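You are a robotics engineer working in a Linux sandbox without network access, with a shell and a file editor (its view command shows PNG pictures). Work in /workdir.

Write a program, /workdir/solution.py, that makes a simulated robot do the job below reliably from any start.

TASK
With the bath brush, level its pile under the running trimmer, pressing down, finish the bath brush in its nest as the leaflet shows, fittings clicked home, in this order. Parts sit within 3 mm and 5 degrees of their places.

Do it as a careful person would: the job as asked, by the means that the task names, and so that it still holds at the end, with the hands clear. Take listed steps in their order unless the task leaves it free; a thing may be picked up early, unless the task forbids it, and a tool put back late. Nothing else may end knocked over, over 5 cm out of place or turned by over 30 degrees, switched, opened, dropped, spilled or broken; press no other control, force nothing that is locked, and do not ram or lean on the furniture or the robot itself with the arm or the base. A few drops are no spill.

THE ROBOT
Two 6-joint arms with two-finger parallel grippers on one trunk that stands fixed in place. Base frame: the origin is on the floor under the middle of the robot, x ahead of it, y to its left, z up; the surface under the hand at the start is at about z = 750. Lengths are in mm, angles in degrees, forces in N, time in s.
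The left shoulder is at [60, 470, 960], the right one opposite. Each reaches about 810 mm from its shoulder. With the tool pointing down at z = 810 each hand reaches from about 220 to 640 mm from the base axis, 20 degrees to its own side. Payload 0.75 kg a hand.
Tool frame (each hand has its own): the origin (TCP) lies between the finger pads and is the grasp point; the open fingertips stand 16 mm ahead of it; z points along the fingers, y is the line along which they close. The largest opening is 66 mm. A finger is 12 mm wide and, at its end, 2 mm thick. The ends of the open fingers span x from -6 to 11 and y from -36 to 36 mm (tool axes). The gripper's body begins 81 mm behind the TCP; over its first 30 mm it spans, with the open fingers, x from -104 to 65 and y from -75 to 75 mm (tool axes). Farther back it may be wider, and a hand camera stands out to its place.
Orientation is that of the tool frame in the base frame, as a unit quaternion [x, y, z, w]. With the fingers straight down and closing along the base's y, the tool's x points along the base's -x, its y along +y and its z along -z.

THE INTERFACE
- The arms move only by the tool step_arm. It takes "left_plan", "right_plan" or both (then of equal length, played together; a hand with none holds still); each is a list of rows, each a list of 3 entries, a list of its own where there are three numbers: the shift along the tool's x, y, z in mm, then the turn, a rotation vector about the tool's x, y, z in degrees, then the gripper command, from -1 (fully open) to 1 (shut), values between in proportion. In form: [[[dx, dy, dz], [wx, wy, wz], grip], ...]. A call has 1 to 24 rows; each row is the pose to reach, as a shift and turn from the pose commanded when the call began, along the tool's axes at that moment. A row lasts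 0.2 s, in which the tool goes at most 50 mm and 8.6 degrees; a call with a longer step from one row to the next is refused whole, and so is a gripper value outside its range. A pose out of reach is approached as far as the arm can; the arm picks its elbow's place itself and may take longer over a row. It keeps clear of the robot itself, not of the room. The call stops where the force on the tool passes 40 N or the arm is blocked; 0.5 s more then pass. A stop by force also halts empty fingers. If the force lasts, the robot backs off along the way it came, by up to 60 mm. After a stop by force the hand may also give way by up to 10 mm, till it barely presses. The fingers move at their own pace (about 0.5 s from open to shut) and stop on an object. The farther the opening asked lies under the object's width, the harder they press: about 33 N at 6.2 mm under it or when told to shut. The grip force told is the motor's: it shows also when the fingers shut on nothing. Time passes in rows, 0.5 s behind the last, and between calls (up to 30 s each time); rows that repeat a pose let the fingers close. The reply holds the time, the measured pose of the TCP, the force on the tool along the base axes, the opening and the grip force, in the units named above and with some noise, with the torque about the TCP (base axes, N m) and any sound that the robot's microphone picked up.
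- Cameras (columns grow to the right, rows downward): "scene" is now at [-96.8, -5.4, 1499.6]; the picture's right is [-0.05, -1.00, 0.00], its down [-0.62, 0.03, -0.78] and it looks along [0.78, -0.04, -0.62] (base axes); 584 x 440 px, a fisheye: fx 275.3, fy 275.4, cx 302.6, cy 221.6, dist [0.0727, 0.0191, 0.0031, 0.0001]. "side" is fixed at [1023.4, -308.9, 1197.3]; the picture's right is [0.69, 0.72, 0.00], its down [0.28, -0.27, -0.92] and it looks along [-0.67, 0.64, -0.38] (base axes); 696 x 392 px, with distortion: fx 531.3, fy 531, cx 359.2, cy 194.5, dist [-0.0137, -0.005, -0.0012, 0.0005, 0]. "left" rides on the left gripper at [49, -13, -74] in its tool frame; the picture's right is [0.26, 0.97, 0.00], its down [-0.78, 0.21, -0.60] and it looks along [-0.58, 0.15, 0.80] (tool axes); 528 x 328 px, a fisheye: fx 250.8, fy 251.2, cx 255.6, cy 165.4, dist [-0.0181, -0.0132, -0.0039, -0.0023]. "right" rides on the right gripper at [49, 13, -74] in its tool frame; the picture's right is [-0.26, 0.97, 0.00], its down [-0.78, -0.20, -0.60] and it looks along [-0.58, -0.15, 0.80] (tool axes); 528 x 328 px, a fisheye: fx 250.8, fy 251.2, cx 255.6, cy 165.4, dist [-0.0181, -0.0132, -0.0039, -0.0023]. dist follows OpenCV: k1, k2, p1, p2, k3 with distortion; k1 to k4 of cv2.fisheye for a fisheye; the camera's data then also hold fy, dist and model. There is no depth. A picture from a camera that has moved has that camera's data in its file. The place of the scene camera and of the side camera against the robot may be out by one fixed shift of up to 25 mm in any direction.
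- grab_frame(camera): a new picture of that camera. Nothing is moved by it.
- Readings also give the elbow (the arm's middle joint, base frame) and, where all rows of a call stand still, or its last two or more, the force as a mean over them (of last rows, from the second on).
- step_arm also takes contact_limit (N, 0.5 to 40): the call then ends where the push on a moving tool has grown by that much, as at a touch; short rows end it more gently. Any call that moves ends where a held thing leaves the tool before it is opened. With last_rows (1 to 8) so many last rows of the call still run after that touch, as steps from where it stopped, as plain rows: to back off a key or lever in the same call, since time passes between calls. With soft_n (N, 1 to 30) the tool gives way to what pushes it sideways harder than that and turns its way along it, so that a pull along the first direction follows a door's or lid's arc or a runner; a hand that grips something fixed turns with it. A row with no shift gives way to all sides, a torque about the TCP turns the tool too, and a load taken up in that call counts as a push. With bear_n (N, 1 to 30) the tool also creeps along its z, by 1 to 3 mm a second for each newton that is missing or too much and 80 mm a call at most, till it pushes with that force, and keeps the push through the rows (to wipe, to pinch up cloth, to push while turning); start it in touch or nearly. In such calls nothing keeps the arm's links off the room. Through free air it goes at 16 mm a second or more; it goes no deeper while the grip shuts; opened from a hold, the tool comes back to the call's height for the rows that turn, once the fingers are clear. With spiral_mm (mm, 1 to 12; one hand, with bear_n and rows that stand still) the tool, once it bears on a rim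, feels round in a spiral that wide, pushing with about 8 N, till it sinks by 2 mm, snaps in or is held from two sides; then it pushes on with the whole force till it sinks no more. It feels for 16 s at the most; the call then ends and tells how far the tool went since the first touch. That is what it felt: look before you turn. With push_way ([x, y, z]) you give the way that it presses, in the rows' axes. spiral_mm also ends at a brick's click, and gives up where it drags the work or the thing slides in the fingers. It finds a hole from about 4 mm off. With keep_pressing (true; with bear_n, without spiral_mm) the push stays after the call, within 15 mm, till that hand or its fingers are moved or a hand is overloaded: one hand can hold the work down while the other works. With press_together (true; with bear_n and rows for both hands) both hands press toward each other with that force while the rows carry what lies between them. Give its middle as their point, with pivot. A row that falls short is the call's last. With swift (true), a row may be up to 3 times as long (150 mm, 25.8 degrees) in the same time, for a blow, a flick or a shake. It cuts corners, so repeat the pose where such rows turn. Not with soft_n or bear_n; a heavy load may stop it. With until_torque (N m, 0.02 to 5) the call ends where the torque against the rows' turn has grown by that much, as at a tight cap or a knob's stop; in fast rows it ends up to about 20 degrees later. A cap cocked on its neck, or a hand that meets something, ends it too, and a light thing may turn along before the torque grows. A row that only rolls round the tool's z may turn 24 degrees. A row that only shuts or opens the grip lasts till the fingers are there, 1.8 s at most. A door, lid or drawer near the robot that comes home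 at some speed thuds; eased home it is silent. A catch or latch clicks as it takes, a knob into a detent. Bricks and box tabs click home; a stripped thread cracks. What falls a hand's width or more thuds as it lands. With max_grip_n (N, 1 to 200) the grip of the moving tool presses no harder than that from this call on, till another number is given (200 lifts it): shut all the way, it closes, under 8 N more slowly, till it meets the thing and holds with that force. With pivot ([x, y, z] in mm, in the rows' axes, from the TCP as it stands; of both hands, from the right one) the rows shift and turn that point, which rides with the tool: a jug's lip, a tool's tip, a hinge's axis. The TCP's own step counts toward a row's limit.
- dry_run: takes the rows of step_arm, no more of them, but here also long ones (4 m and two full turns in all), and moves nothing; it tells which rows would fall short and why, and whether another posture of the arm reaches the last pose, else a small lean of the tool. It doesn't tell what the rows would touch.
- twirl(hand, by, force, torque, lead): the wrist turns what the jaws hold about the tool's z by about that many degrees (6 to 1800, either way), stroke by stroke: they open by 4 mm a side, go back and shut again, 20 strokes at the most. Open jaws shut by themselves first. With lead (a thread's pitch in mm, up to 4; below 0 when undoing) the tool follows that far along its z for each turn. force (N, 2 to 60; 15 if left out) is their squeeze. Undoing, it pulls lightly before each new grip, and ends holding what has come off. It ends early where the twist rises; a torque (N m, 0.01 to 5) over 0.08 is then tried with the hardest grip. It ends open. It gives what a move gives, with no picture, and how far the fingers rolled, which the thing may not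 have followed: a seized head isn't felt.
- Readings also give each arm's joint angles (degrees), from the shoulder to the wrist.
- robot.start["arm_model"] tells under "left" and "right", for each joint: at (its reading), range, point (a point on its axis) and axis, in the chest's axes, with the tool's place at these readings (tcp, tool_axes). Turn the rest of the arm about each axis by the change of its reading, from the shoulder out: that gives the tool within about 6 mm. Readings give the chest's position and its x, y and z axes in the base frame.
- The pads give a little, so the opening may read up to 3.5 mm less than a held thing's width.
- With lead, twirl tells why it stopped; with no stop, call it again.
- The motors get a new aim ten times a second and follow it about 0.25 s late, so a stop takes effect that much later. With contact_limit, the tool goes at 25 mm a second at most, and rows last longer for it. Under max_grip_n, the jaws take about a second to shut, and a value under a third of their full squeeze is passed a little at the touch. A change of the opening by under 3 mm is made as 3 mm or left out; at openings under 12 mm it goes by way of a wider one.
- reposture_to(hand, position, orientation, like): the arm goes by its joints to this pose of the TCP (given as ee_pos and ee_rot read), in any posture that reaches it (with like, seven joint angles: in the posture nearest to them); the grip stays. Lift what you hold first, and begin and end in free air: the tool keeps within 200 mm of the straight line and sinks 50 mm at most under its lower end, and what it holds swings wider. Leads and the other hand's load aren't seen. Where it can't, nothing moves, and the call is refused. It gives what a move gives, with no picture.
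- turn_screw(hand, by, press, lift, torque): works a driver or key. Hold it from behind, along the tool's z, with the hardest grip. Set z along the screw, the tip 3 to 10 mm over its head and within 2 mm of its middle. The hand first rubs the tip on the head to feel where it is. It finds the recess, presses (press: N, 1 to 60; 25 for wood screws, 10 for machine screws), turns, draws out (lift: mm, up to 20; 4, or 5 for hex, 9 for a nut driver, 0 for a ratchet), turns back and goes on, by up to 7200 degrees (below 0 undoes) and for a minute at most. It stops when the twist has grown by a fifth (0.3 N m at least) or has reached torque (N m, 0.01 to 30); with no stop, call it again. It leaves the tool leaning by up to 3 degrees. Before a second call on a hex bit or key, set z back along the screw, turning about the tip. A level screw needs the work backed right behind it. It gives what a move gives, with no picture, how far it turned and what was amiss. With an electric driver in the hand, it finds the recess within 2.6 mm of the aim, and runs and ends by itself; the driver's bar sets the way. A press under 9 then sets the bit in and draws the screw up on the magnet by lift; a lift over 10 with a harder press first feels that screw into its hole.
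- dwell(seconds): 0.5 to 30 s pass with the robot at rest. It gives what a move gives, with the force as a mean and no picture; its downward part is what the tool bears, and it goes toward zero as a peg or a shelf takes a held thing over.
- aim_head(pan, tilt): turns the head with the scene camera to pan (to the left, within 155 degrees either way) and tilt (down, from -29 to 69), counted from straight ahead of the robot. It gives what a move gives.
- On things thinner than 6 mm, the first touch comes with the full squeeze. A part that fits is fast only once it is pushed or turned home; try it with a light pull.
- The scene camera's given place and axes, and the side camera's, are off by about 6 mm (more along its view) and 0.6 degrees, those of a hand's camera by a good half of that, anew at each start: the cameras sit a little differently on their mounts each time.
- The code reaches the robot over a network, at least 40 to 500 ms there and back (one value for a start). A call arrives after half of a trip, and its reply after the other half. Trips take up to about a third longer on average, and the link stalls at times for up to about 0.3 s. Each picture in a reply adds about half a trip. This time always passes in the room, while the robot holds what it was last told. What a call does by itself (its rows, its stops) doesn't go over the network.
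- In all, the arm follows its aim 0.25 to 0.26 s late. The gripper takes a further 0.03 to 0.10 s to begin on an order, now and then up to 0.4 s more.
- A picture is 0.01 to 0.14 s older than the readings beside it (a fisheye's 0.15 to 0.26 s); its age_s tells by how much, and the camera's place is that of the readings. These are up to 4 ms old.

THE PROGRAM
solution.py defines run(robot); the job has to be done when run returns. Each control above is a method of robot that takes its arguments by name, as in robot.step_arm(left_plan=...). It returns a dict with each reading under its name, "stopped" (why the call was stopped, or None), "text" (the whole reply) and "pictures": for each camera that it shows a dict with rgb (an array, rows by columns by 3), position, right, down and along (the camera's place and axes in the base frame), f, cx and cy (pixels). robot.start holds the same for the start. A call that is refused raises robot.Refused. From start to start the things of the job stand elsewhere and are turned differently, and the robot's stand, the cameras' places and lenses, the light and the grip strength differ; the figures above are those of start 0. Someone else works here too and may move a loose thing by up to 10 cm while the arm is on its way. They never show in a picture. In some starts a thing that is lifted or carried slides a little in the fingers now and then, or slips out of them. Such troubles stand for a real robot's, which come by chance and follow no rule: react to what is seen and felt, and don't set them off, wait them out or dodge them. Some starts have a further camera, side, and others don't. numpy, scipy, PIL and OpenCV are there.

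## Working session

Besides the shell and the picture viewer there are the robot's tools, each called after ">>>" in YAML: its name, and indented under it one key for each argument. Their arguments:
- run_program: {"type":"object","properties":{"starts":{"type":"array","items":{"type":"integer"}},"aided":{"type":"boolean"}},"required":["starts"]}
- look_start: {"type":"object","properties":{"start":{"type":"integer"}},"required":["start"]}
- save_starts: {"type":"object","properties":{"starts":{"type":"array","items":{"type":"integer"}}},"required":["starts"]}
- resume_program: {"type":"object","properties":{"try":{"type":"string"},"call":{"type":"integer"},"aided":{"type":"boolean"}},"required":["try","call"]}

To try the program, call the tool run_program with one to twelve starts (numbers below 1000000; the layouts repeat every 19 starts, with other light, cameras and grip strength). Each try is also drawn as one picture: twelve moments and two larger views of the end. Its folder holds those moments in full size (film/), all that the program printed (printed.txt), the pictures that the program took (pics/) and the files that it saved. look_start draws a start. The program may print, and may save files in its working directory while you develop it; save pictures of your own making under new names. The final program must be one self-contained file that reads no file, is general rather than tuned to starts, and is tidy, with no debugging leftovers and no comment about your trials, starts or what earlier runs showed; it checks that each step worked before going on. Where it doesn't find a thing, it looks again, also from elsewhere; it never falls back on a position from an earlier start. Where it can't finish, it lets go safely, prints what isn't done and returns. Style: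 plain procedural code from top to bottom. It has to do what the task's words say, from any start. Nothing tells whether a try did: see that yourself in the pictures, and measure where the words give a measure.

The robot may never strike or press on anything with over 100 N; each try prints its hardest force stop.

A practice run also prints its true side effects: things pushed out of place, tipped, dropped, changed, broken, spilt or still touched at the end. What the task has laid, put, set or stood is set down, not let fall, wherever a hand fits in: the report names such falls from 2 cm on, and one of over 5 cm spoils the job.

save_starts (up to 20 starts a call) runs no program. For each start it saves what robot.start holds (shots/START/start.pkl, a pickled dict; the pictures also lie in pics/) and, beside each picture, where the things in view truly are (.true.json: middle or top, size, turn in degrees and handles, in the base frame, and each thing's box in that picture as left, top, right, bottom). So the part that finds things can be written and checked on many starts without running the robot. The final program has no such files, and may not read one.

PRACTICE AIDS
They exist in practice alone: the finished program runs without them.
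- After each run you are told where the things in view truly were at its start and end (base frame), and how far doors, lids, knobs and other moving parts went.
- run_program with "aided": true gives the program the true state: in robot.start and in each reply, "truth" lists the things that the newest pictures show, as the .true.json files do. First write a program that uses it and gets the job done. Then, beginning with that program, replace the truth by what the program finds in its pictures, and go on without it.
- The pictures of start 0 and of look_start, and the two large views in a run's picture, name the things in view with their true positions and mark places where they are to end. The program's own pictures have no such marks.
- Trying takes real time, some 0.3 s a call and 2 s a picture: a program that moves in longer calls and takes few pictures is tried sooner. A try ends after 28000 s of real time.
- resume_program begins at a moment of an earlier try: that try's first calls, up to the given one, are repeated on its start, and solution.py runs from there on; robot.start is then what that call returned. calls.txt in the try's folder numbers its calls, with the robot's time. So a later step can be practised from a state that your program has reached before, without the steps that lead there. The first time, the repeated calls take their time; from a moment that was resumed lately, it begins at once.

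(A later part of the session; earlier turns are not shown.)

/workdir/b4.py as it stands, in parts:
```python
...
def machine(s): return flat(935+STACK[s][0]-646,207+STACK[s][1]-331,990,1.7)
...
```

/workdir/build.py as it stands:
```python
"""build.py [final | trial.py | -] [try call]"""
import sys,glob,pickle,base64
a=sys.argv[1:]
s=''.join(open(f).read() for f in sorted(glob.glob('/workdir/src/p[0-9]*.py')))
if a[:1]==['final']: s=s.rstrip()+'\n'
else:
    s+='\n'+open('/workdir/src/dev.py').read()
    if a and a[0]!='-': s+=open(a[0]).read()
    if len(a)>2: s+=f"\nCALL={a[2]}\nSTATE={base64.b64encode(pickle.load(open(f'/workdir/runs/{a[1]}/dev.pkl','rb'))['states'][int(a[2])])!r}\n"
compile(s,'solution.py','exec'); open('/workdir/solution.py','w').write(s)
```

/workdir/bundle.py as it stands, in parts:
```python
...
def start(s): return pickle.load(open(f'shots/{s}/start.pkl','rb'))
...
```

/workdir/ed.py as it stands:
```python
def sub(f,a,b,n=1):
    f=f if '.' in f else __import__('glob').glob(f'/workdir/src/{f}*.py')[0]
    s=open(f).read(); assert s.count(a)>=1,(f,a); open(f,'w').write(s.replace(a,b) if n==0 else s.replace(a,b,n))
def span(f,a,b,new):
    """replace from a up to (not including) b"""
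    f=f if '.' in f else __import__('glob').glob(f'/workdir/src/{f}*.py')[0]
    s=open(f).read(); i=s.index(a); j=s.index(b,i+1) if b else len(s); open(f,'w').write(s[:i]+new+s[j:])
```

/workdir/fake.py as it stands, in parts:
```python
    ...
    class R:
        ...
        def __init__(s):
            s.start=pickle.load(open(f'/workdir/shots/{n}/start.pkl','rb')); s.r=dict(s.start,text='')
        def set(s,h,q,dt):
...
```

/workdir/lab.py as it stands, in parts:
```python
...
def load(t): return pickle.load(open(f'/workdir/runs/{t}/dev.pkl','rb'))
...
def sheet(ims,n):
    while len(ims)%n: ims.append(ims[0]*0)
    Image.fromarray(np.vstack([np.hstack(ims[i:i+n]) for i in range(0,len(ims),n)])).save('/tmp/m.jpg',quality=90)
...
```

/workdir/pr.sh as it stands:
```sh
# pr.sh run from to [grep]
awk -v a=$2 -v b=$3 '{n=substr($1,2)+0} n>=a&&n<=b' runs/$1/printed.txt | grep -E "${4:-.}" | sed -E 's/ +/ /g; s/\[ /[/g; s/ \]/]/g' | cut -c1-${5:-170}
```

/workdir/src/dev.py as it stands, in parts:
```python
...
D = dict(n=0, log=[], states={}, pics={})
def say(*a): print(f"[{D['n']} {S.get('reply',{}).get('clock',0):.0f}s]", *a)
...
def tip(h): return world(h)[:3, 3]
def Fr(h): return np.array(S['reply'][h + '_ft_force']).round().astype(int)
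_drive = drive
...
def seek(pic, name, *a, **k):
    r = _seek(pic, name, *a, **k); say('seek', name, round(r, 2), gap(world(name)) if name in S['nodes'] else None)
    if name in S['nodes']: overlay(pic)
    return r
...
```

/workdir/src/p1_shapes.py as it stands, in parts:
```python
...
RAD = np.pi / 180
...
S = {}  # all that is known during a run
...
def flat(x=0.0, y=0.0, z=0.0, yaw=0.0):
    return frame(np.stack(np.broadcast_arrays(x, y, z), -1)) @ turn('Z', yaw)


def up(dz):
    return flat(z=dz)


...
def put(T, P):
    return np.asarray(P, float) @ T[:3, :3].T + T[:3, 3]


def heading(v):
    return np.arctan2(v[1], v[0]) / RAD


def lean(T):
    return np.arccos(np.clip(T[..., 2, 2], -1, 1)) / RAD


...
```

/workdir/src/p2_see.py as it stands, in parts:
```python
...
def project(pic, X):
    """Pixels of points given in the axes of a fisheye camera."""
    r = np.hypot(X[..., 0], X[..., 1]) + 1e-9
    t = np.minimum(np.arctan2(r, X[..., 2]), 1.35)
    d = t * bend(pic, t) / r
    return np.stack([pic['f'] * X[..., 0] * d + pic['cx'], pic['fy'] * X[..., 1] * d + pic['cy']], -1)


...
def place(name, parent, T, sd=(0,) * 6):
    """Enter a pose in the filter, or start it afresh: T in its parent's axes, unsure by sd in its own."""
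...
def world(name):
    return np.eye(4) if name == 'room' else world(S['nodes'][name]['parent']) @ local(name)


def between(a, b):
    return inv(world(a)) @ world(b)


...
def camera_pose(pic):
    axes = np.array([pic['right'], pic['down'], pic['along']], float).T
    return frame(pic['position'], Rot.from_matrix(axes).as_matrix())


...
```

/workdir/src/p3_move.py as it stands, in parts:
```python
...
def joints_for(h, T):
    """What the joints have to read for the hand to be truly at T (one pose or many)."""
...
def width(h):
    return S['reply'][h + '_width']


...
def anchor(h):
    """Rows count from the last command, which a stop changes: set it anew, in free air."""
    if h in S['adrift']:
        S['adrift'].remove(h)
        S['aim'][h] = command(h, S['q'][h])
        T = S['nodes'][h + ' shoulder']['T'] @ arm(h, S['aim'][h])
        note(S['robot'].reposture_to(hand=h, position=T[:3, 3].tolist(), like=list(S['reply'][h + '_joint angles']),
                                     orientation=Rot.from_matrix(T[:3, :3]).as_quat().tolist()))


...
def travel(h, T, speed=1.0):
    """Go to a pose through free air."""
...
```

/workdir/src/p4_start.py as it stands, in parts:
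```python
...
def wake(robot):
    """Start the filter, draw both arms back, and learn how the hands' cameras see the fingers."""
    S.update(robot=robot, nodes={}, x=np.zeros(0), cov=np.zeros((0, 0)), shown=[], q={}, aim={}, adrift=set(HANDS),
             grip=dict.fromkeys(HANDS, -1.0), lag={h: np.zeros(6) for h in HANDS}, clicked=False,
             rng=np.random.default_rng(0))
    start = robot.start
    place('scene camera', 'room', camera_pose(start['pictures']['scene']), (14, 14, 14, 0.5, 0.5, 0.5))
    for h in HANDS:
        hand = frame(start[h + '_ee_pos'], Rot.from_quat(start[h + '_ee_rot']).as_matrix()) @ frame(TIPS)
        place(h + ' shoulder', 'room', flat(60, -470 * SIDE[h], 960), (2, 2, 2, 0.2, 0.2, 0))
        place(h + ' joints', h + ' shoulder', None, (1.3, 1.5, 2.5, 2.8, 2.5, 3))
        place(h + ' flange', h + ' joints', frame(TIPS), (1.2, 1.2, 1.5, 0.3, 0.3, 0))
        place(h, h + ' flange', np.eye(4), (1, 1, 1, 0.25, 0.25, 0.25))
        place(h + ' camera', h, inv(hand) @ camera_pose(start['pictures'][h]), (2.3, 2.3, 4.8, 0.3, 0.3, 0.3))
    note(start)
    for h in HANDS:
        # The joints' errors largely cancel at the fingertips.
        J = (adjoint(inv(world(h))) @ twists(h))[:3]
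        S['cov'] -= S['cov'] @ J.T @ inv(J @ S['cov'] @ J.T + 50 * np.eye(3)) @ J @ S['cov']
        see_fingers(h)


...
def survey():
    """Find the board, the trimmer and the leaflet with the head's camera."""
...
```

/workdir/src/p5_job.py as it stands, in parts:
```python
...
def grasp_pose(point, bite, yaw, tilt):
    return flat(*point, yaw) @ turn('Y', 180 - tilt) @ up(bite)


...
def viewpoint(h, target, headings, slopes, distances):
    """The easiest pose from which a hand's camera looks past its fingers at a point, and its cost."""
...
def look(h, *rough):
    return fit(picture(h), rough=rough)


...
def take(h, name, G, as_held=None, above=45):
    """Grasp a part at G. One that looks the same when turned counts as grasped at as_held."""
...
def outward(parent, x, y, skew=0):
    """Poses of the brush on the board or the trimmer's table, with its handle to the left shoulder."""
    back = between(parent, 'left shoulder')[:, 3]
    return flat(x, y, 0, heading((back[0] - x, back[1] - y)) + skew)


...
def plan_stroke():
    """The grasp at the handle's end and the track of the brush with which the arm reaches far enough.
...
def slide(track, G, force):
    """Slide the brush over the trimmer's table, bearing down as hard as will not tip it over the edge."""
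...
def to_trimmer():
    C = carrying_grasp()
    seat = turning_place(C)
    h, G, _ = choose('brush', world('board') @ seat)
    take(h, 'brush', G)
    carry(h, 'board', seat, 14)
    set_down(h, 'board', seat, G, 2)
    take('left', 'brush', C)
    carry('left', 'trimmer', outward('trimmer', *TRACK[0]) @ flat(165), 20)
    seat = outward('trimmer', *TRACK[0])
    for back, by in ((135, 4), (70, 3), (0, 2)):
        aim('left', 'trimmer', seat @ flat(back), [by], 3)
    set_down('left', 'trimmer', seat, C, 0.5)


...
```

```bash
cd /workdir; python - <<'EOF'
import json
print({tuple(json.load(open(f'runs/043_start{s}/pics/000_scene.json'))['position']):s for s in (228,234,236,237,239)})
import pickle
print({tuple(pickle.load(open(f'shots/{s}/start.pkl','rb'))['pictures']['scene']['position']):s for s in (0,6,8,9,11)})
EOF
cat > x13.py <<'EOF'
def trial(robot):
    say(os.getcwd())
    wake(robot); survey(); to_trimmer()
    G, track = plan_stroke(); tilt = 180 - lean(G); G = grasp_pose((171, 0, 12), 0, 180, tilt)
    take('left', 'brush', G, above=25)
    S['grip']['right'] = -1.0
    travel('right', viewpoint('right', put(world('trimmer'), (-40, 0, 20)), range(50, 91, 10), (8, 14), range(260, 461, 40))[1])
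    look('right', 'trimmer', 'left')
    drum = [t for t in D['truth'] if t['name'] == 'sanding drum'][0]['centre']
    def head():
        B = [t for t in D['truth'] if t['name'] == 'bath brush'][0]
        return np.array(B['centre'][:2]) - drum[:2] - 77 * np.array([np.cos(B['yaw'] * RAD), np.sin(B['yaw'] * RAD)]), B
    def go(x, y, p, pitch=0, z=0):
        T = up(z) @ world('trimmer') @ outward('trimmer', x, y) @ grasp_pose((171, 0, 12), 0, 180, tilt + pitch)
        ok = _drive('left', joints_for('left', T)[None], 0.15, (0, 0, -p)); hd, B = head()
        m = put(inv(flat(*T[:3, 3], heading(T[:, 2]))), tip('left'))
        say('GO', x, p, pitch, z, 'head', hd.round(), 'z', B['centre'][2] - 1013, 'yaw', B['yaw'], 't', B['tilt'], 'len', round(norm(hd + drum[:2] - tip('left')[:2])), 'miss', m, Fr('left'), width('left'))
        if not ok: anchor('left')
        return ok
    slide(track[:3], G, 0.5)
    p = 10 if tuple(np.round(robot.start['pictures']['scene']['position'], 1)) in HI else 0.5
    go(-60, -16, 0.5); go(-60, -16, p); go(-45, -14, p); go(-32, -12, p)
    fixes = [(p, 0, 0), (16, 0, 0), (8, 5, 0), (8, -5, 0), (0, 0, 3)]; now = (p, 0, 0); x = -32; seen = [head()[0][0]] * 2
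    while head()[0][0] < 20 and x < 45:
        x += 4; ok = go(x, -12 + max(x + 20, 0) * 0.7, *now); seen.append(head()[0][0])
        if not ok or (len(seen) > 3 and seen[-1] - seen[-3] < 3):
            say('STALL'); look('right')
            x -= 40; go(x, -12, min(now[0], 8)); look('right')
            if not fixes: return
            now = fixes.pop(0); go(x, -12, *now); x += 24; go(x, -12 + max(x + 20, 0) * 0.7, *now); seen = [head()[0][0]] * 2
    look('right'); go(-60, -12, 3); look('right'); go(-25, -12, 8); go(5, -4, 8); go(22, 10, 8)
EOF
python - <<'EOF'
from ed import *
import json
sub('p5',"((135, 4), (70, 3), (0, 2))","((100, 8), (60, 3), (0, 2))")
open('x13.py','a').write('HI = '+repr([tuple(round(v,1) for v in json.load(open(f'runs/043_start{s}/pics/000_scene.json'))['position']) for s in (234,236,237,239)])+'\n')
EOF
python build.py x13.py
```

```text
{(-115.9, -13.0, 1472.7): 228, (-127.7, -7.1, 1460.7): 234, (-140.4, -8.4, 1451.4): 236, (-123.0, -17.1, 1466.2): 237, (-142.8, 19.3, 1451.4): 239}
{(np.float64(-96.8), np.float64(-5.4), np.float64(1499.6)): 0, (np.float64(-106.3), np.float64(-41.9), np.float64(1497.1)): 6, (np.float64(-121.5), np.float64(-37.1), np.float64(1474.1)): 8, (np.float64(-103.6), np.float64(25.9), np.float64(1492.7)): 9, (np.float64(-152.9), np.float64(39.8), np.float64(1451.4)): 11}
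```

>>> run_program:
  starts: [234,236,237,0,6,9]
  aided: true

```text
start 234: the program ran to its end; ended at 106 s after 74 calls; force stops 0; side effects: bath brush is still touched; picture: runs/044_start234/film.png
truly, at the start (base frame, mm): bath brush middle [445.0, 157.0, 789.0], turned -89.0 degrees; work board middle [394.0, 68.0, 762.0], turned -89.0 degrees; wooden grip middle [341.0, -77.0, 771.0], turned -89.0 degrees; brass rivet middle [410.0, -26.0, 780.0], turned -89.0 degrees; brass rivet middle [411.0, -76.0, 780.0], turned -89.0 degrees; brass rivet middle [411.0, -126.0, 780.0], turned -89.0 degrees; red thumb pad middle [465.0, -26.0, 776.0], turned -89.0 degrees; steel eyelet middle [466.0, -76.0, 777.0], turned -89.0 degrees; white hanging loop middle [466.0, -126.0, 784.0], turned -89.0 degrees; rough brush middle [646.0, 231.0, 911.0], turned 60.0 degrees; rough brush middle [644.0, 230.0, 865.0], turned 10.0 degrees; fibre wad middle [583.0, -62.0, 754.0]; rough brush middle [598.0, 105.0, 773.0], turned 0.0 degrees; fibre wad middle [593.0, -13.0, 754.0]; rough brush middle [642.0, 229.0, 819.0], turned -40.0 degrees; matted fibre clump middle [631.0, -89.0, 757.0], turned -90.0 degrees
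truly, at the end (base frame, mm): bath brush middle [752.0, 178.0, 1013.0], turned 158.0 degrees; work board middle [394.0, 68.0, 762.0], turned -89.0 degrees; wooden grip middle [341.0, -77.0, 771.0], turned -89.0 degrees; brass rivet middle [410.0, -26.0, 780.0], turned -89.0 degrees; brass rivet middle [411.0, -76.0, 780.0], turned -89.0 degrees; brass rivet middle [411.0, -126.0, 780.0], turned -89.0 degrees; red thumb pad middle [465.0, -26.0, 776.0], turned -89.0 degrees; steel eyelet middle [466.0, -76.0, 777.0], turned -89.0 degrees; white hanging loop middle [466.0, -126.0, 784.0], turned -89.0 degrees; rough brush middle [646.0, 231.0, 911.0], turned 60.0 degrees; clamp screw middle [772.0, 263.0, 1052.0], turned to 180.0 degrees (shut 0.0, open 180.0); rough brush middle [644.0, 230.0, 865.0], turned 10.0 degrees; rough brush middle [642.0, 229.0, 819.0], turned -40.0 degrees; dark fibre wad middle [810.0, 84.0, 1001.0]; rough brush middle [639.0, 228.0, 773.0], turned -90.0 degrees; trimmed brush middle [636.0, 416.0, 869.0], turned 21.0 degrees
truly, parts that move: clamp screw turns from 0 (shut) to 180 (open) degrees: 180 at the start, 180 to 180 on the way, 180 at the end; trimmer head slides from -6 (shut) to 10 (open) mm: -0 at the start, -0 to -0 on the way, -0 at the end

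start 236: the program ran to its end; ended at 133 s after 74 calls; force stops 0; side effects: bath brush is still touched; picture: runs/044_start236/film.png
truly, at the start (base frame, mm): bath brush middle [402.0, 135.0, 789.0], turned -88.0 degrees; work board middle [354.0, 45.0, 762.0], turned -88.0 degrees; wooden grip middle [304.0, -102.0, 771.0], turned -88.0 degrees; brass rivet middle [372.0, -50.0, 780.0], turned -88.0 degrees; brass rivet middle [374.0, -100.0, 780.0], turned -88.0 degrees; brass rivet middle [376.0, -150.0, 780.0], turned -88.0 degrees; red thumb pad middle [427.0, -48.0, 776.0], turned -88.0 degrees; steel eyelet middle [429.0, -98.0, 777.0], turned -88.0 degrees; white hanging loop middle [431.0, -148.0, 784.0], turned -88.0 degrees; rough brush middle [596.0, 231.0, 911.0], turned 60.0 degrees; rough brush middle [594.0, 230.0, 865.0], turned 10.0 degrees; rough brush middle [571.0, 104.0, 773.0], turned 1.0 degrees; rough brush middle [592.0, 229.0, 819.0], turned -40.0 degrees; fibre wad middle [543.0, -13.0, 754.0]; fibre wad middle [533.0, -62.0, 754.0]; rough brush middle [589.0, 228.0, 773.0], turned -90.0 degrees
truly, at the end (base frame, mm): bath brush middle [701.0, 182.0, 1013.0], turned 156.0 degrees; work board middle [354.0, 45.0, 762.0], turned -88.0 degrees; wooden grip middle [304.0, -102.0, 771.0], turned -88.0 degrees; brass rivet middle [373.0, -50.0, 780.0], turned -88.0 degrees; brass rivet middle [374.0, -100.0, 780.0], turned -88.0 degrees; brass rivet middle [376.0, -150.0, 780.0], turned -88.0 degrees; red thumb pad middle [427.0, -48.0, 776.0], turned -88.0 degrees; steel eyelet middle [429.0, -98.0, 777.0], turned -88.0 degrees; white hanging loop middle [431.0, -148.0, 784.0], turned -88.0 degrees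; rough brush middle [596.0, 231.0, 911.0], turned 60.0 degrees; clamp screw middle [722.0, 263.0, 1052.0], turned to 180.0 degrees (shut 0.0, open 180.0); rough brush middle [594.0, 230.0, 865.0], turned 10.0 degrees; dark fibre wad middle [781.0, 86.0, 1001.0]; rough brush middle [592.0, 229.0, 819.0], turned -40.0 degrees; trimmed brush middle [587.0, 416.0, 869.0], turned 21.0 degrees; rough brush middle [589.0, 228.0, 773.0], turned -90.0 degrees
truly, parts that move: clamp screw turns from 0 (shut) to 180 (open) degrees: 180 at the start, 180 to 180 on the way, 180 at the end; trimmer head slides from -6 (shut) to 10 (open) mm: -0 at the start, -0 to -0 on the way, -0 at the end

start 237: the program ran to its end; ended at 231 s after 143 calls; force stops 3, the hardest at 40 N; side effects: bath brush is still touched; picture: runs/044_start237/film.png
truly, at the start (base frame, mm): bath brush middle [371.0, 226.0, 789.0], turned -91.0 degrees; work board middle [318.0, 139.0, 762.0], turned -91.0 degrees; wooden grip middle [261.0, -5.0, 771.0], turned -91.0 degrees; brass rivet middle [332.0, 44.0, 780.0], turned -91.0 degrees; brass rivet middle [331.0, -6.0, 780.0], turned -91.0 degrees; brass rivet middle [330.0, -56.0, 780.0], turned -91.0 degrees; red thumb pad middle [387.0, 43.0, 776.0], turned -91.0 degrees; steel eyelet middle [386.0, -7.0, 777.0], turned -91.0 degrees; white hanging loop middle [385.0, -58.0, 784.0], turned -91.0 degrees; rough brush middle [546.0, 281.0, 911.0], turned 60.0 degrees; rough brush middle [544.0, 280.0, 865.0], turned 10.0 degrees; fibre wad middle [483.0, -12.0, 754.0]; fibre wad middle [493.0, 37.0, 754.0]; rough brush middle [542.0, 279.0, 819.0], turned -40.0 degrees; matted fibre clump middle [531.0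, -39.0, 757.0], turned -90.0 degrees; matted fibre clump middle [530.0, 17.0, 761.0], turned -90.0 degrees
truly, at the end (base frame, mm): bath brush middle [749.0, 173.0, 1016.0], turned 157.0 degrees; work board middle [318.0, 139.0, 762.0], turned -91.0 degrees; wooden grip middle [261.0, -5.0, 771.0], turned -91.0 degrees; brass rivet middle [332.0, 44.0, 780.0], turned -91.0 degrees; brass rivet middle [331.0, -6.0, 780.0], turned -91.0 degrees; brass rivet middle [330.0, -56.0, 780.0], turned -91.0 degrees; steel eyelet middle [386.0, -7.0, 777.0], turned -91.0 degrees; white hanging loop middle [385.0, -58.0, 784.0], turned -91.0 degrees; clamp screw middle [672.0, 313.0, 1052.0], turned to 180.0 degrees (shut 0.0, open 180.0); dark fibre wad middle [748.0, 72.0, 1001.0]; dark fibre wad middle [807.0, 230.0, 1000.0]; rough brush middle [546.0, 281.0, 911.0], turned 60.0 degrees; rough brush middle [544.0, 280.0, 865.0], turned 10.0 degrees; sanding drum middle [835.0, 157.0, 1044.0], turned to 687840.1 degrees (shut 0.0, open 360.0); trimmer head middle [843.0, 251.0, 1062.0], slid to -0.0 (shut -6.0, open 10.0); rough brush middle [542.0, 279.0, 819.0], turned -40.0 degrees
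truly, parts that move: clamp screw turns from 0 (shut) to 180 (open) degrees: 180 at the start, 180 to 180 on the way, 180 at the end; trimmer head slides from -6 (shut) to 10 (open) mm: -0 at the start, -0 to -0 on the way, -0 at the end; sanding drum turns from 0 (shut) to 360 (open) degrees: 329482 at the start, 329482 to 687840 on the way, 687840 at the end

start 0: the program ran to its end; ended at 72 s after 51 calls; force stops 0; side effects: bath brush is still touched; picture: runs/044_start0/film.png
truly, at the start (base frame, mm): bath brush middle [465.0, 252.0, 789.0], turned -89.0 degrees; work board middle [414.0, 163.0, 762.0], turned -89.0 degrees; wooden grip middle [362.0, 18.0, 771.0], turned -89.0 degrees; brass rivet middle [431.0, 69.0, 780.0], turned -89.0 degrees; brass rivet middle [432.0, 19.0, 780.0], turned -89.0 degrees; brass rivet middle [432.0, -31.0, 780.0], turned -89.0 degrees; red thumb pad middle [486.0, 70.0, 776.0], turned -89.0 degrees; steel eyelet middle [487.0, 20.0, 777.0], turned -89.0 degrees; white hanging loop middle [487.0, -31.0, 784.0], turned -89.0 degrees; rough brush middle [646.0, 331.0, 911.0], turned 60.0 degrees; fibre wad middle [583.0, 38.0, 754.0]; rough brush middle [644.0, 330.0, 865.0], turned 10.0 degrees; fibre wad middle [593.0, 87.0, 754.0]; matted fibre clump middle [631.0, 11.0, 757.0], turned -90.0 degrees; rough brush middle [642.0, 329.0, 819.0], turned -40.0 degrees; fibre wad middle [643.0, -36.0, 756.0]
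truly, at the end (base frame, mm): bath brush middle [544.0, 225.0, 997.0], turned 155.0 degrees; work board middle [414.0, 163.0, 762.0], turned -89.0 degrees; wooden grip middle [362.0, 18.0, 771.0], turned -89.0 degrees; brass rivet middle [431.0, 69.0, 780.0], turned -89.0 degrees; brass rivet middle [432.0, 19.0, 780.0], turned -89.0 degrees; brass rivet middle [432.0, -31.0, 780.0], turned -89.0 degrees; red thumb pad middle [486.0, 70.0, 776.0], turned -89.0 degrees; steel eyelet middle [487.0, 20.0, 777.0], turned -89.0 degrees; white hanging loop middle [487.0, -31.0, 784.0], turned -89.0 degrees; rough brush middle [646.0, 331.0, 911.0], turned 60.0 degrees; rough brush middle [644.0, 330.0, 865.0], turned 10.0 degrees; rough brush middle [642.0, 329.0, 819.0], turned -40.0 degrees; rough brush middle [598.0, 205.0, 773.0], turned 0.0 degrees; rough brush middle [639.0, 328.0, 773.0], turned -90.0 degrees; fibre wad middle [631.0, 128.0, 755.0]; fibre wad middle [593.0, 87.0, 754.0]

start 6: the program ran to its end; ended at 54 s after 36 calls; force stops 0; side effects: none; picture: runs/044_start6/film.png
truly, at the start (base frame, mm): bath brush middle [445.0, 157.0, 789.0], turned -89.0 degrees; work board middle [394.0, 68.0, 762.0], turned -89.0 degrees; wooden grip middle [341.0, -77.0, 771.0], turned -89.0 degrees; brass rivet middle [410.0, -26.0, 780.0], turned -89.0 degrees; brass rivet middle [411.0, -76.0, 780.0], turned -89.0 degrees; brass rivet middle [411.0, -126.0, 780.0], turned -89.0 degrees; red thumb pad middle [465.0, -26.0, 776.0], turned -89.0 degrees; steel eyelet middle [466.0, -76.0, 777.0], turned -89.0 degrees; white hanging loop middle [466.0, -126.0, 784.0], turned -89.0 degrees; rough brush middle [646.0, 231.0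, 911.0], turned 60.0 degrees; fibre wad middle [583.0, -62.0, 754.0]; rough brush middle [644.0, 230.0, 865.0], turned 10.0 degrees; rough brush middle [598.0, 105.0, 773.0], turned 0.0 degrees; fibre wad middle [593.0, -13.0, 754.0]; rough brush middle [642.0, 229.0, 819.0], turned -40.0 degrees; matted fibre clump middle [631.0, -89.0, 757.0], turned -90.0 degrees
truly, at the end (base frame, mm): bath brush middle [484.0, 58.0, 793.0], turned -118.0 degrees; work board middle [394.0, 68.0, 762.0], turned -89.0 degrees; wooden grip middle [341.0, -77.0, 771.0], turned -89.0 degrees; brass rivet middle [409.0, -26.0, 780.0], turned -85.0 degrees; brass rivet middle [411.0, -76.0, 780.0], turned -89.0 degrees; brass rivet middle [411.0, -126.0, 780.0], turned -89.0 degrees; red thumb pad middle [466.0, -27.0, 776.0], turned -91.0 degrees; steel eyelet middle [466.0, -76.0, 777.0], turned -89.0 degrees; white hanging loop middle [466.0, -126.0, 784.0], turned -89.0 degrees; rough brush middle [646.0, 231.0, 911.0], turned 60.0 degrees; rough brush middle [600.0, 105.0, 773.0], turned 0.0 degrees; rough brush middle [644.0, 230.0, 865.0], turned 10.0 degrees; rough brush middle [642.0, 229.0, 819.0], turned -40.0 degrees; fibre wad middle [593.0, -13.0, 754.0]; fibre wad middle [631.0, 28.0, 755.0]; fibre wad middle [583.0, -62.0, 754.0]

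start 9: the program ran to its end; ended at 224 s after 141 calls; force stops 2, the hardest at 42 N; side effects: bath brush is still touched; picture: runs/044_start9/film.png
truly, at the start (base frame, mm): bath brush middle [371.0, 226.0, 789.0], turned -91.0 degrees; work board middle [318.0, 139.0, 762.0], turned -91.0 degrees; wooden grip middle [261.0, -5.0, 771.0], turned -91.0 degrees; brass rivet middle [332.0, 44.0, 780.0], turned -91.0 degrees; brass rivet middle [331.0, -6.0, 780.0], turned -91.0 degrees; brass rivet middle [330.0, -56.0, 780.0], turned -91.0 degrees; red thumb pad middle [387.0, 43.0, 776.0], turned -91.0 degrees; steel eyelet middle [386.0, -7.0, 777.0], turned -91.0 degrees; white hanging loop middle [385.0, -57.0, 784.0], turned -91.0 degrees; rough brush middle [546.0, 281.0, 911.0], turned 60.0 degrees; rough brush middle [544.0, 280.0, 865.0], turned 10.0 degrees; rough brush middle [542.0, 279.0, 819.0], turned -40.0 degrees; fibre wad middle [483.0, -12.0, 754.0]; matted fibre clump middle [531.0, -39.0, 757.0], turned -90.0 degrees; fibre wad middle [493.0, 37.0, 754.0]; fibre wad middle [543.0, -86.0, 756.0]
truly, at the end (base frame, mm): bath brush middle [765.0, 179.0, 1016.0], turned 157.0 degrees; work board middle [318.0, 139.0, 762.0], turned -91.0 degrees; wooden grip middle [261.0, -5.0, 771.0], turned -91.0 degrees; brass rivet middle [332.0, 44.0, 780.0], turned -91.0 degrees; brass rivet middle [331.0, -6.0, 780.0], turned -91.0 degrees; brass rivet middle [330.0, -56.0, 780.0], turned -91.0 degrees; red thumb pad middle [387.0, 43.0, 776.0], turned -91.0 degrees; steel eyelet middle [386.0, -7.0, 777.0], turned -91.0 degrees; white hanging loop middle [385.0, -57.0, 784.0], turned -91.0 degrees; clamp screw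 middle [672.0, 313.0, 1052.0], turned to 180.0 degrees (shut 0.0, open 180.0); dark fibre wad middle [734.0, 76.0, 1001.0]; dark fibre wad middle [812.0, 237.0, 1000.0]; sanding drum middle [835.0, 157.0, 1044.0], turned to 666240.1 degrees (shut 0.0, open 360.0); rough brush middle [546.0, 281.0, 911.0], turned 60.0 degrees; trimmer head middle [843.0, 251.0, 1062.0], slid to -0.0 (shut -6.0, open 10.0); rough brush middle [544.0, 280.0, 865.0], turned 10.0 degrees
truly, parts that move: clamp screw turns from 0 (shut) to 180 (open) degrees: 180 at the start, 180 to 180 on the way, 180 at the end; trimmer head slides from -6 (shut) to 10 (open) mm: -0 at the start, -0 to -0 on the way, -0 at the end; sanding drum turns from 0 (shut) to 360 (open) degrees: 334407 at the start, 334407 to 666240 on the way, 666240 at the end
```

```bash
cd /workdir; head -1 runs/044_start9/printed.txt; for s in 237 9; do grep -E "GO|STALL|TEXT" runs/044_start$s/printed.txt | sed -E 's/ +/ /g; s/\[ /[/g; s/ \]/]/g; s/\.0//g; s/\. / /g; s/\.\]/]/g; s/(head|miss|yaw|GO) //g; s/stopped in row (.).*/stop \1/' | cut -d' ' -f1,3- | cut -c2-100 | head -52; done
```

```text
[0 0s] /workdir/runs/044_start9
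76 -60 0.5 0 0 [-64 -22] z 0 155 t 0 len 175 [-0.1 -1.3 -0.3] [-8 3 0] 33.6
77 -60 10 0 0 [-64 -21] z 0 155 t 0 len 175 [-0.2 -0.9 -0.8] [4 -1 11] 33.6
78 -45 10 0 0 [-52 -27] z 0 155 t 0 len 175 [0.6 -7 -1.3] [-7 2 12] 33.6
79 -32 10 0 0 [-41 -28] z 0 155 t 0 len 174 [0.9 -10 -1.2] [-6 1 12] 33.6
80 -28 10 0 0 [-37 -28] z 0 155 t 0 len 174 [0.8 -9.2 -1.6] [-6 0 10] 33.6
81 -24 10 0 0 [-33 -28] z 0 155 t 0 len 175 [0.3 -9.5 -1.5] [-7 0 12] 33.6
82 -20 10 0 0 [-28 -27] z 0 155 t 0 len 175 [0.9 -9.2 -1.7] [-6 1 10] 33.6
83 -16 10 0 0 [-26 -27] z 0 155 t 0 len 175 [0.4 -11 -1.6] [-6 0 12] 33.6
84 -12 10 0 0 [-24 -26] z 0 155 t 0 len 174 [-0 -13 -1.9] [-7 0 12] 33.6
85 -8 10 0 0 [-19 -22] z 0 156 t 0 len 175 [0.5 -12.6 -1.9] [-3 0 10] 33.6
86 -4 10 0 0 [-20 -26] z 0 154 t 0 len 173 [-0.3 -14.6 -2.6] [-10 1 11] 33.6
87 0 10 0 0 [-18 -23] z 0 155 t 0 len 173 [-1.9 -16.5 -2.8] [-18 5 14] 33.6
87 STALL
89 -40 8 0 0 [-47 -17] z 0 154 t 0 len 174 [-1 2.2 -2.3] [8 -2 4] 33.6
91 -40 10 0 0 [-47 -17] z 0 154 t 0 len 174 [-0.9 1.9 -2.7] [-1 2 14] 33.6
92 -16 10 0 0 [-24 -21] z 0 155 t 0 len 173 [1.2 -4.7 -2.7] [-6 2 12] 33.6
93 -12 10 0 0 [-22 -21] z 0 155 t 0 len 173 [0.7 -7.2 -2.7] [-5 0 12] 33.6
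94 -8 10 0 0 [-18 -19] z 0 155 t 0 len 173 [0.6 -8.1 -2.8] [-6 1 12] 33.6
95 -4 10 0 0 [-22 -19] z 0 154 t 0 len 169 [-0.7 -10.2 -5.5] [-11 3 13] 33.6
95 STALL
97 -44 8 0 0 [-54 -14] z 0 154 t 0 len 169 [-0.7 3.1 -4.9] [7 -3 4] 33.6
99 -44 16 0 0 [-55 -14] z 0 154 t 0 len 169 [-1.1 2.6 -5.7] [0 1 21] 33.6
100 -20 16 0 0 [-33 -20] z 0 155 t 0 len 170 [-1.4 -3.4 -6] [-10 2 17] 33.6
101 -16 16 0 0 [-30 -19] z 0 155 t 0 len 169 [-1 -6 -6.3] [-9 3 18] 33.6
102 -12 16 0 0 [-27 -20] z 0 155 t 0 len 170 [-0.9 -8.5 -6.5] [-9 2 18] 33.6
103 -8 16 0 0 [-24 -16] z 0 156 t 0 len 169 [-1.1 -9.9 -6.4] [-8 2 18] 33.6
104 -4 16 0 0 [-22 -16] z 0 156 t 0 len 169 [-1.5 -12.8 -6.6] [-12 2 20] 33.6
105 0 16 0 0 [-21 -15] z 0 156 t 1 len 168 [-2.8 -15.1 -6.8] [-20 5 21] 33.6
106 4 16 0 0 [-20 -15] z 0 156 t 0 len 169 [-4.7 -18.1 -7.2] [-30 11 23] 33.6
106 STALL
108 -36 8 0 0 [-46 -10] z 0 156 t 0 len 170 [-2 1.9 -5.9] [9 -3 3] 33.6
110 -36 8 5 0 [-45 -11] z 2 156 t 2 len 169 [-0.3 1.3 -5.9] [-1 3 12] 33.6
111 -12 8 5 0 [-26 -15] z 2 156 t 1 len 169 [-0.7 -7.6 -2.3] [-16 5 12] 33.6
112 -8 8 5 0 [-26 -16] z 3 156 t 1 len 169 [-2.3 -11.1 -2.6] [-26 9 14] 33.6
113 TEXT stop 6
113 -4 8 5 0 [-25 -16] z 3 156 t 1 len 169 [-4.6 -14.3 -2.2] [-7 5 3] 33.6
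114 STALL
116 -44 8 0 0 [-53 -9] z 0 156 t 0 len 169 [-1.3 2 -6.4] [7 -2 3] 33.6
118 -44 8 -5 0 [-54 -9] z 0 156 t 0 len 169 [-2.3 1.6 -6.7] [0 0 0] 33.6
119 -20 8 -5 0 [-31 -15] z 0 156 t 0 len 170 [-1.2 -2.9 -6.9] [-6 1 9] 33.6
120 -16 8 -5 0 [-28 -13] z 0 157 t 0 len 169 [-1.4 -4.8 -7.3] [-7 2 7] 33.6
121 -12 8 -5 0 [-25 -13] z 0 157 t 0 len 169 [-0.9 -6.4 -7] [-8 2 6] 33.6
122 -8 8 -5 0 [-21 -12] z 0 157 t 0 len 169 [-0.4 -7.6 -7.1] [-7 1 7] 33.6
123 -4 8 -5 0 [-18 -10] z 0 157 t 0 len 169 [-1 -8.4 -7.2] [-3 0 7] 33.6
124 0 8 -5 0 [-15 -9] z 0 157 t 0 len 169 [-0.8 -10 -7.2] [-8 0 7] 33.6
125 4 8 -5 0 [-10 -8] z 0 157 t 0 len 170 [0.2 -10.5 -7.1] [-8 0 7] 33.6
126 8 8 -5 0 [-7 -3] z 0 158 t 0 len 169 [-0.8 -10.7 -7.4] [-8 2 8] 33.6
127 12 8 -5 0 [-6 -3] z 0 158 t 0 len 169 [-1.9 -13.1 -7.3] [-15 4 7] 33.6
128 16 8 -5 0 [-4 -2] z 0 158 t 1 len 169 [-3.5 -14.8 -7.2] [-19 6 11] 33.6
129 20 8 -5 0 [0 -1] z 1 158 t 1 len 169 [-2.4 -16.3 -6.6] [-13 2 11] 33.6
130 24 8 -5 0 [3 -1] z 1 158 t 1 len 169 [-2.3 -17.8 -6.6] [-14 1 10] 33.6
131 28 8 -5 0 [10 3] z 1 159 t 1 len 170 [-1.3 -18.1 -6.9] [-11 1 11] 33.6
76 -60 0.5 0 0 [-60 -18] z 1 155 t 0 len 175 [0.6 1.1 0.4] [-8 4 0] 33.8
77 -60 0.5 0 0 [-61 -19] z 1 155 t 0 len 175 [-0.2 0 0.4] [9 -3 -4] 33.8
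78 -45 0.5 0 0 [-48 -20] z 1 155 t 0 len 175 [-0.3 -2.3 0.2] [-9 3 0] 33.8
79 -32 0.5 0 0 [-36 -22] z 1 155 t 0 len 175 [0.8 -4.6 0.4] [-8 4 0] 33.8
80 -28 0.5 0 0 [-30 -16] z 1 156 t 1 len 175 [0.7 -1.3 0.5] [-7 2 0] 33.8
81 -24 0.5 0 0 [-27 -16] z 0 156 t 0 len 174 [0.3 -1.9 -0.3] [-8 3 0] 33.8
82 -20 0.5 0 0 [-22 -17] z 1 156 t 0 len 175 [1.1 -2 0.2] [-7 2 0] 33.8
83 -16 0.5 0 0 [-22 -18] z 1 155 t 0 len 173 [0.5 -2.3 0.3] [-8 3 1] 33.8
84 -12 0.5 0 0 [-21 -16] z 1 154 t 1 len 171 [0.9 -2.4 0.5] [-8 3 1] 33.8
84 STALL
86 -52 0.5 0 0 [-58 -17] z 2 153 t 1 len 171 [0.5 1.9 2.6] [9 -4 -4] 33.8
88 -52 0.5 0 0 [-60 -18] z 1 154 t 1 len 170 [-0 -0.9 0.7] [1 -1 -2] 33.8
89 -28 0.5 0 0 [-36 -19] z 1 154 t 1 len 171 [0.2 -1.7 1.2] [-8 2 0] 33.8
90 -24 0.5 0 0 [-33 -19] z 1 154 t 1 len 170 [-0 -2.2 0.6] [-9 2 1] 33.8
91 -20 0.5 0 0 [-29 -19] z 1 154 t 1 len 170 [0.2 -1.8 1.5] [-8 2 2] 33.8
92 -16 0.5 0 0 [-24 -16] z 1 155 t 1 len 170 [0.4 -2.5 1.5] [-8 2 1] 33.8
93 -12 0.5 0 0 [-20 -14] z 1 155 t 1 len 171 [0.5 -2.5 1.4] [-9 2 0] 33.8
94 -8 0.5 0 0 [-19 -14] z 1 154 t 1 len 170 [0.5 -2.4 1.5] [-9 2 0] 33.8
95 -4 0.5 0 0 [-18 -2] z 1 156 t 1 len 164 [0.3 -0.8 0.8] [-8 2 0] 33.4
95 STALL
97 -44 0.5 0 0 [-57 -14] z 1 154 t 1 len 164 [0 0 1.3] [8 -3 -5] 33.4
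99 -44 16 0 0 [-59 -14] z 0 154 t 0 len 163 [-0.5 -1.2 -1.5] [-2 1 20] 33.4
100 -20 16 0 0 [-36 -18] z 0 155 t 0 len 163 [-0.1 -6.1 -2] [-11 2 18] 33.4
101 -16 16 0 0 [-34 -18] z 0 155 t 0 len 163 [-0.9 -8.9 -2] [-10 2 20] 33.4
102 -12 16 0 0 [-30 -16] z 0 156 t 0 len 164 [-0.3 -11.1 -2.2] [-8 1 21] 33.4
103 -8 16 0 0 [-27 -14] z 0 156 t 0 len 163 [-0.2 -12.4 -2.3] [-7 1 20] 33.4
104 -4 16 0 0 [-24 -14] z 0 156 t 0 len 164 [-0.8 -14 -2.1] [-8 1 20] 33.4
105 0 16 0 0 [-23 -13] z 0 156 t 0 len 163 [-1.9 -16.8 -2.3] [-17 3 22] 33.4
106 4 16 0 0 [-23 -13] z 0 156 t 0 len 162 [-3.8 -19.8 -2.4] [-26 8 24] 33.4
106 STALL
108 -36 8 0 0 [-47 -6] z 0 156 t 0 len 164 [-0.3 2.5 -1.1] [8 -1 4] 33.4
110 -36 8 5 0 [-47 -10] z 0 155 t 0 len 163 [0.8 1.4 -1.5] [3 0 12] 33.4
111 -12 8 5 0 [-30 -11] z 1 156 t 1 len 163 [-1.3 -7.3 -0.8] [-17 6 12] 33.4
112 -8 8 5 0 [-30 -12] z 1 156 t 1 len 163 [-3.3 -10.6 -0.9] [-34 13 16] 33.4
113 TEXT stop 5
113 -4 8 5 0 [-29 -11] z 2 156 t 1 len 163 [-5.6 -13.5 -0] [-8 4 2] 33.3
114 STALL
116 -44 8 0 0 [-56 -5] z 0 156 t 0 len 163 [-1.6 1.4 -1.7] [8 -2 3] 33.4
118 -44 8 -5 0 [-56 -6] z 0 156 t 0 len 163 [-0.4 1.3 -1.8] [-2 0 1] 33.4
119 -20 8 -5 0 [-32 -10] z 0 157 t 0 len 163 [0.4 -2.9 -2.2] [-8 3 8] 33.4
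120 -16 8 -5 0 [-30 -10] z 0 157 t 0 len 163 [0.3 -5.1 -2.1] [-9 1 8] 33.4
121 -12 8 -5 0 [-27 -11] z 0 156 t 0 len 163 [1 -6.8 -2.2] [-4 -2 10] 33.4
122 -8 8 -5 0 [-23 -9] z 0 157 t 0 len 164 [0.6 -8.4 -2.1] [-6 1 7] 33.4
123 -4 8 -5 0 [-19 -6] z 0 157 t 0 len 163 [0.7 -8.2 -2] [-6 1 9] 33.4
124 0 8 -5 0 [-16 -4] z 0 157 t 0 len 163 [0.6 -9.1 -1.9] [-3 0 9] 33.4
125 4 8 -5 0 [-13 -2] z 0 158 t 0 len 163 [0.6 -10.3 -2] [-8 0 9] 33.4
126 8 8 -5 0 [-10 -1] z 0 158 t 0 len 163 [0 -12.2 -1.8] [-6 -1 9] 33.4
127 12 8 -5 0 [-7 0] z 0 158 t 0 len 163 [0.1 -13.2 -1.9] [-4 -1 9] 33.4
128 16 8 -5 0 [-3 2] z 0 158 t 0 len 163 [0.3 -13.3 -2.1] [-8 0 7] 33.4
129 20 8 -5 0 [2 4] z 0 158 t 0 len 163 [1.1 -13.4 -2] [-7 1 8] 33.4
130 24 8 -5 0 [7 9] z 0 159 t 0 len 164 [0.6 -12.8 -1.9] [-6 0 8] 33.4
131 28 8 -5 0 [10 10] z 0 159 t 0 len 163 [0.6 -13.6 -2] [-5 -2 10] 33.4
```

```bash
cd /workdir; bash pr.sh 044_start0 43 60 . 150; tail -n 5 runs/044_start0/printed.txt | cut -c1-100; bash pr.sh 044_start6 20 60 . 150
```

```text
[43 60s] look l l-0.90 l+0.72 bd0.78 bh0.94 gp0.96 tr0.50 r10.17 r21.00 r30.78 
[44 62s] drive l [338 239 777] miss [0.2 -1. 1.] F [-2 4 5] w 56.3 q [47 17 147 34 -28 -10]
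[45 62s] look l l-1.00 l+0.92 bd0.47 bh0.79 gp0.57 tr0.56 
[46 64s] drive l [338 239 773] miss [0. -0.7 1.] F [-2 4 4] w 56.3 q [47 18 147 34 -29 -10]
[47 65s] jaws (0,) {} 33.8 32.6 moved [0.3 -0.2 0.]
[48 65s] look l l-1.00 l+0.62 bd0.46 bh0.78 gp0.49 tr0.54 held [122.8 -0.1 8.3 64.8 -0.6 167.6]
[48 65s] > take left brush in hand [122.8 -0.1 8.3 64.8 -0.6 167.6] w 33.8 TRUE [380 217 789] yaw 155.0 tilt 0 est-true [-0.1 2. 0.1]
[49 68s] drive l [340 239 796] miss [0.9 0.4 -0.5] F [3 -4 -8] w 33.8 q [47 13 147 39 -25 -16]
[50 68s] look l l-1.00 l+0.62 bd0.68 bh0.78 gp0.92 tr0.47 r20.82 r30.85 held [122.7 -0.1 8.3 64.9 -0.5 167.6]
[51 68s] TEXT left hand out of reach, approached as far as the arm can: row 11 (row 11: the arm can't take that pose from this posture; short by 13.0 
[51 72s] drive l [507 242 972] miss [-32.1 -90.3 -45.6] F [-2 -2 -6] w 33.8 q [26 2 121 28 0 -23]
[51 72s] > carry RAISED Trouble('the left arm was stopped on its way')
  File "solution.py", line 810, in travel
    raise Trouble(f'the {h} arm was stopped on its way')
<run_path>.Trouble: the left arm was stopped on its way

                                                                                                    
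[22 31s] seek board 0.81 [406.6 78.7 766. 0. 0. -89.5]
[22 31s] seek trimmer 0.76 [948.8 117.8 989. -0.1 -0.1 2.]
[22 31s] seek leaflet 0.62 [322.8 558.9 750. 0. 0. -5.2]
[23 31s] look l l-0.93 l+0.63 bd0.70 bh0.92 gp0.88 tr0.75 lt0.86 r10.92 r20.82 r30.67 pd0.75 et0.85 lp0.85 
[24 31s] look r r-1.00 r+0.82 bd0.63 bh0.83 gp0.95 tr0.51 lt0.62 r10.80 r20.78 r30.98 pd0.92 et0.88 lp1.00 
[24 31s] > turning_place [20. 72. -136.3] 130.0 [46. 27. 131. 0. -26. 1.]
[24 31s] > choose brush left tilt 0 [39. 41. 81. 0. 58. 130.] [46. 44. 75. 0. 61. 1.]
[25 39s] drive l [450 155 816] miss [1.7 1.2 -0.] F [-4 3 2] w 56.0 q [38 37 80 0 64 130]
[26 39s] look l l-1.00 l+1.00 bd0.98 bh0.91 lt0.21 
[27 42s] drive l [448 154 774] miss [-0.5 -0.1 -1.4] F [2 0 3] w 56.0 q [39 41 81 0 59 131]
[28 42s] look l l-0.76 l+0.93 bd0.96 bh0.90 lt0.17 
[29 44s] drive l [447 154 769] miss [-2. 0.4 -1.5] F [-1 1 2] w 56.0 q [39 41 81 0 58 131]
[30 45s] drive l [450 156 770] miss [0.6 2.1 -1.2] F [-8 6 2] w 56.0 q [39 41 81 0 59 131]
[31 46s] drive l [449 154 772] miss [0.2 0. 0.7] F [3 -2 -4] w 56.0 q [39 41 81 0 59 131]
[32 47s] jaws (0,) {} 33.5 27.6 moved [-0.2 -0.1 0.3]
[33 47s] look l l-0.21 l+1.00 bd0.93 bh0.88 held [78.3 -0.1 5.7 0.3 -0.2 179.2]
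[33 47s] > take left brush in hand [78.3 -0.1 5.7 0.3 -0.2 179.2] w 33.5 TRUE [446 157 789] yaw -89.0 tilt 0 est-true [4.2 -1.7 0.]
[34 50s] drive l [449 154 794] miss [-1. 0.2 -0.] F [0 0 -7] w 33.5 q [39 39 80 0 62 131]
[35 50s] look l l-0.27 l+1.00 bd0.98 bh0.90 held [78.4 -0.1 5.8 0.3 -0.4 179.1]
[36 50s] TEXT stopped in row 9 (left hand): the held thing left the tool; the commanded pose is now the measured one
[36 54s] drive l [479 83 970] miss [63.5 -20.8 184.3] F [0 -1 0] w 0.0 q [42 23 76 0 53 113]
[36 54s] > carry RAISED Trouble('the left arm was stopped on its way')
```

```bash
cd /workdir; cat > wad3.py <<'EOF'
exec(open('lab.py').read())
from b4 import machine
ims=[]
for n in range(19):
    st=pickle.load(open(f'shots/{n}/start.pkl','rb')); S.clear()
    S.update(nodes={}, x=np.zeros(0), cov=np.zeros((0, 0)), shown=[], rng=np.random.default_rng(0))
    p=dict(st['pictures']['scene'],camera='scene camera'); p['dist']=[float(k) for k in p['dist']]; p['smooth']=cv2.GaussianBlur(np.float32(p['rgb']),(0,0),.7)
    place('scene camera','room',camera_pose(p),(14,14,14,.5,.5,.5))
    sh=seek(p,'trimmer',[machine(n)]*3,(1,1,1,.1,.1,.3),.6,n=2000)
    x,y=np.meshgrid(np.arange(60,-260,-1.),np.arange(150,-130,-1.),indexing='ij')
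    uv=project(p,put(between('scene camera','trimmer'),np.stack([x,y,0*x+10],-1)))
    im=cv2.remap(np.array(p['rgb']),np.float32(uv),None,cv2.INTER_CUBIC)
    for X in range(-200,1,50):
        for Y in range(-100,101,50): cv2.circle(im,(150-Y,60-X),1+(Y==0),(255,255,0),-1)
    cv2.putText(im,f'{n} {sh:.2f}',(3,312),0,.5,(255,255,255),1); ims.append(im)
sheet(ims,5)
EOF
python wad3.py
```

```text
(no output)
```

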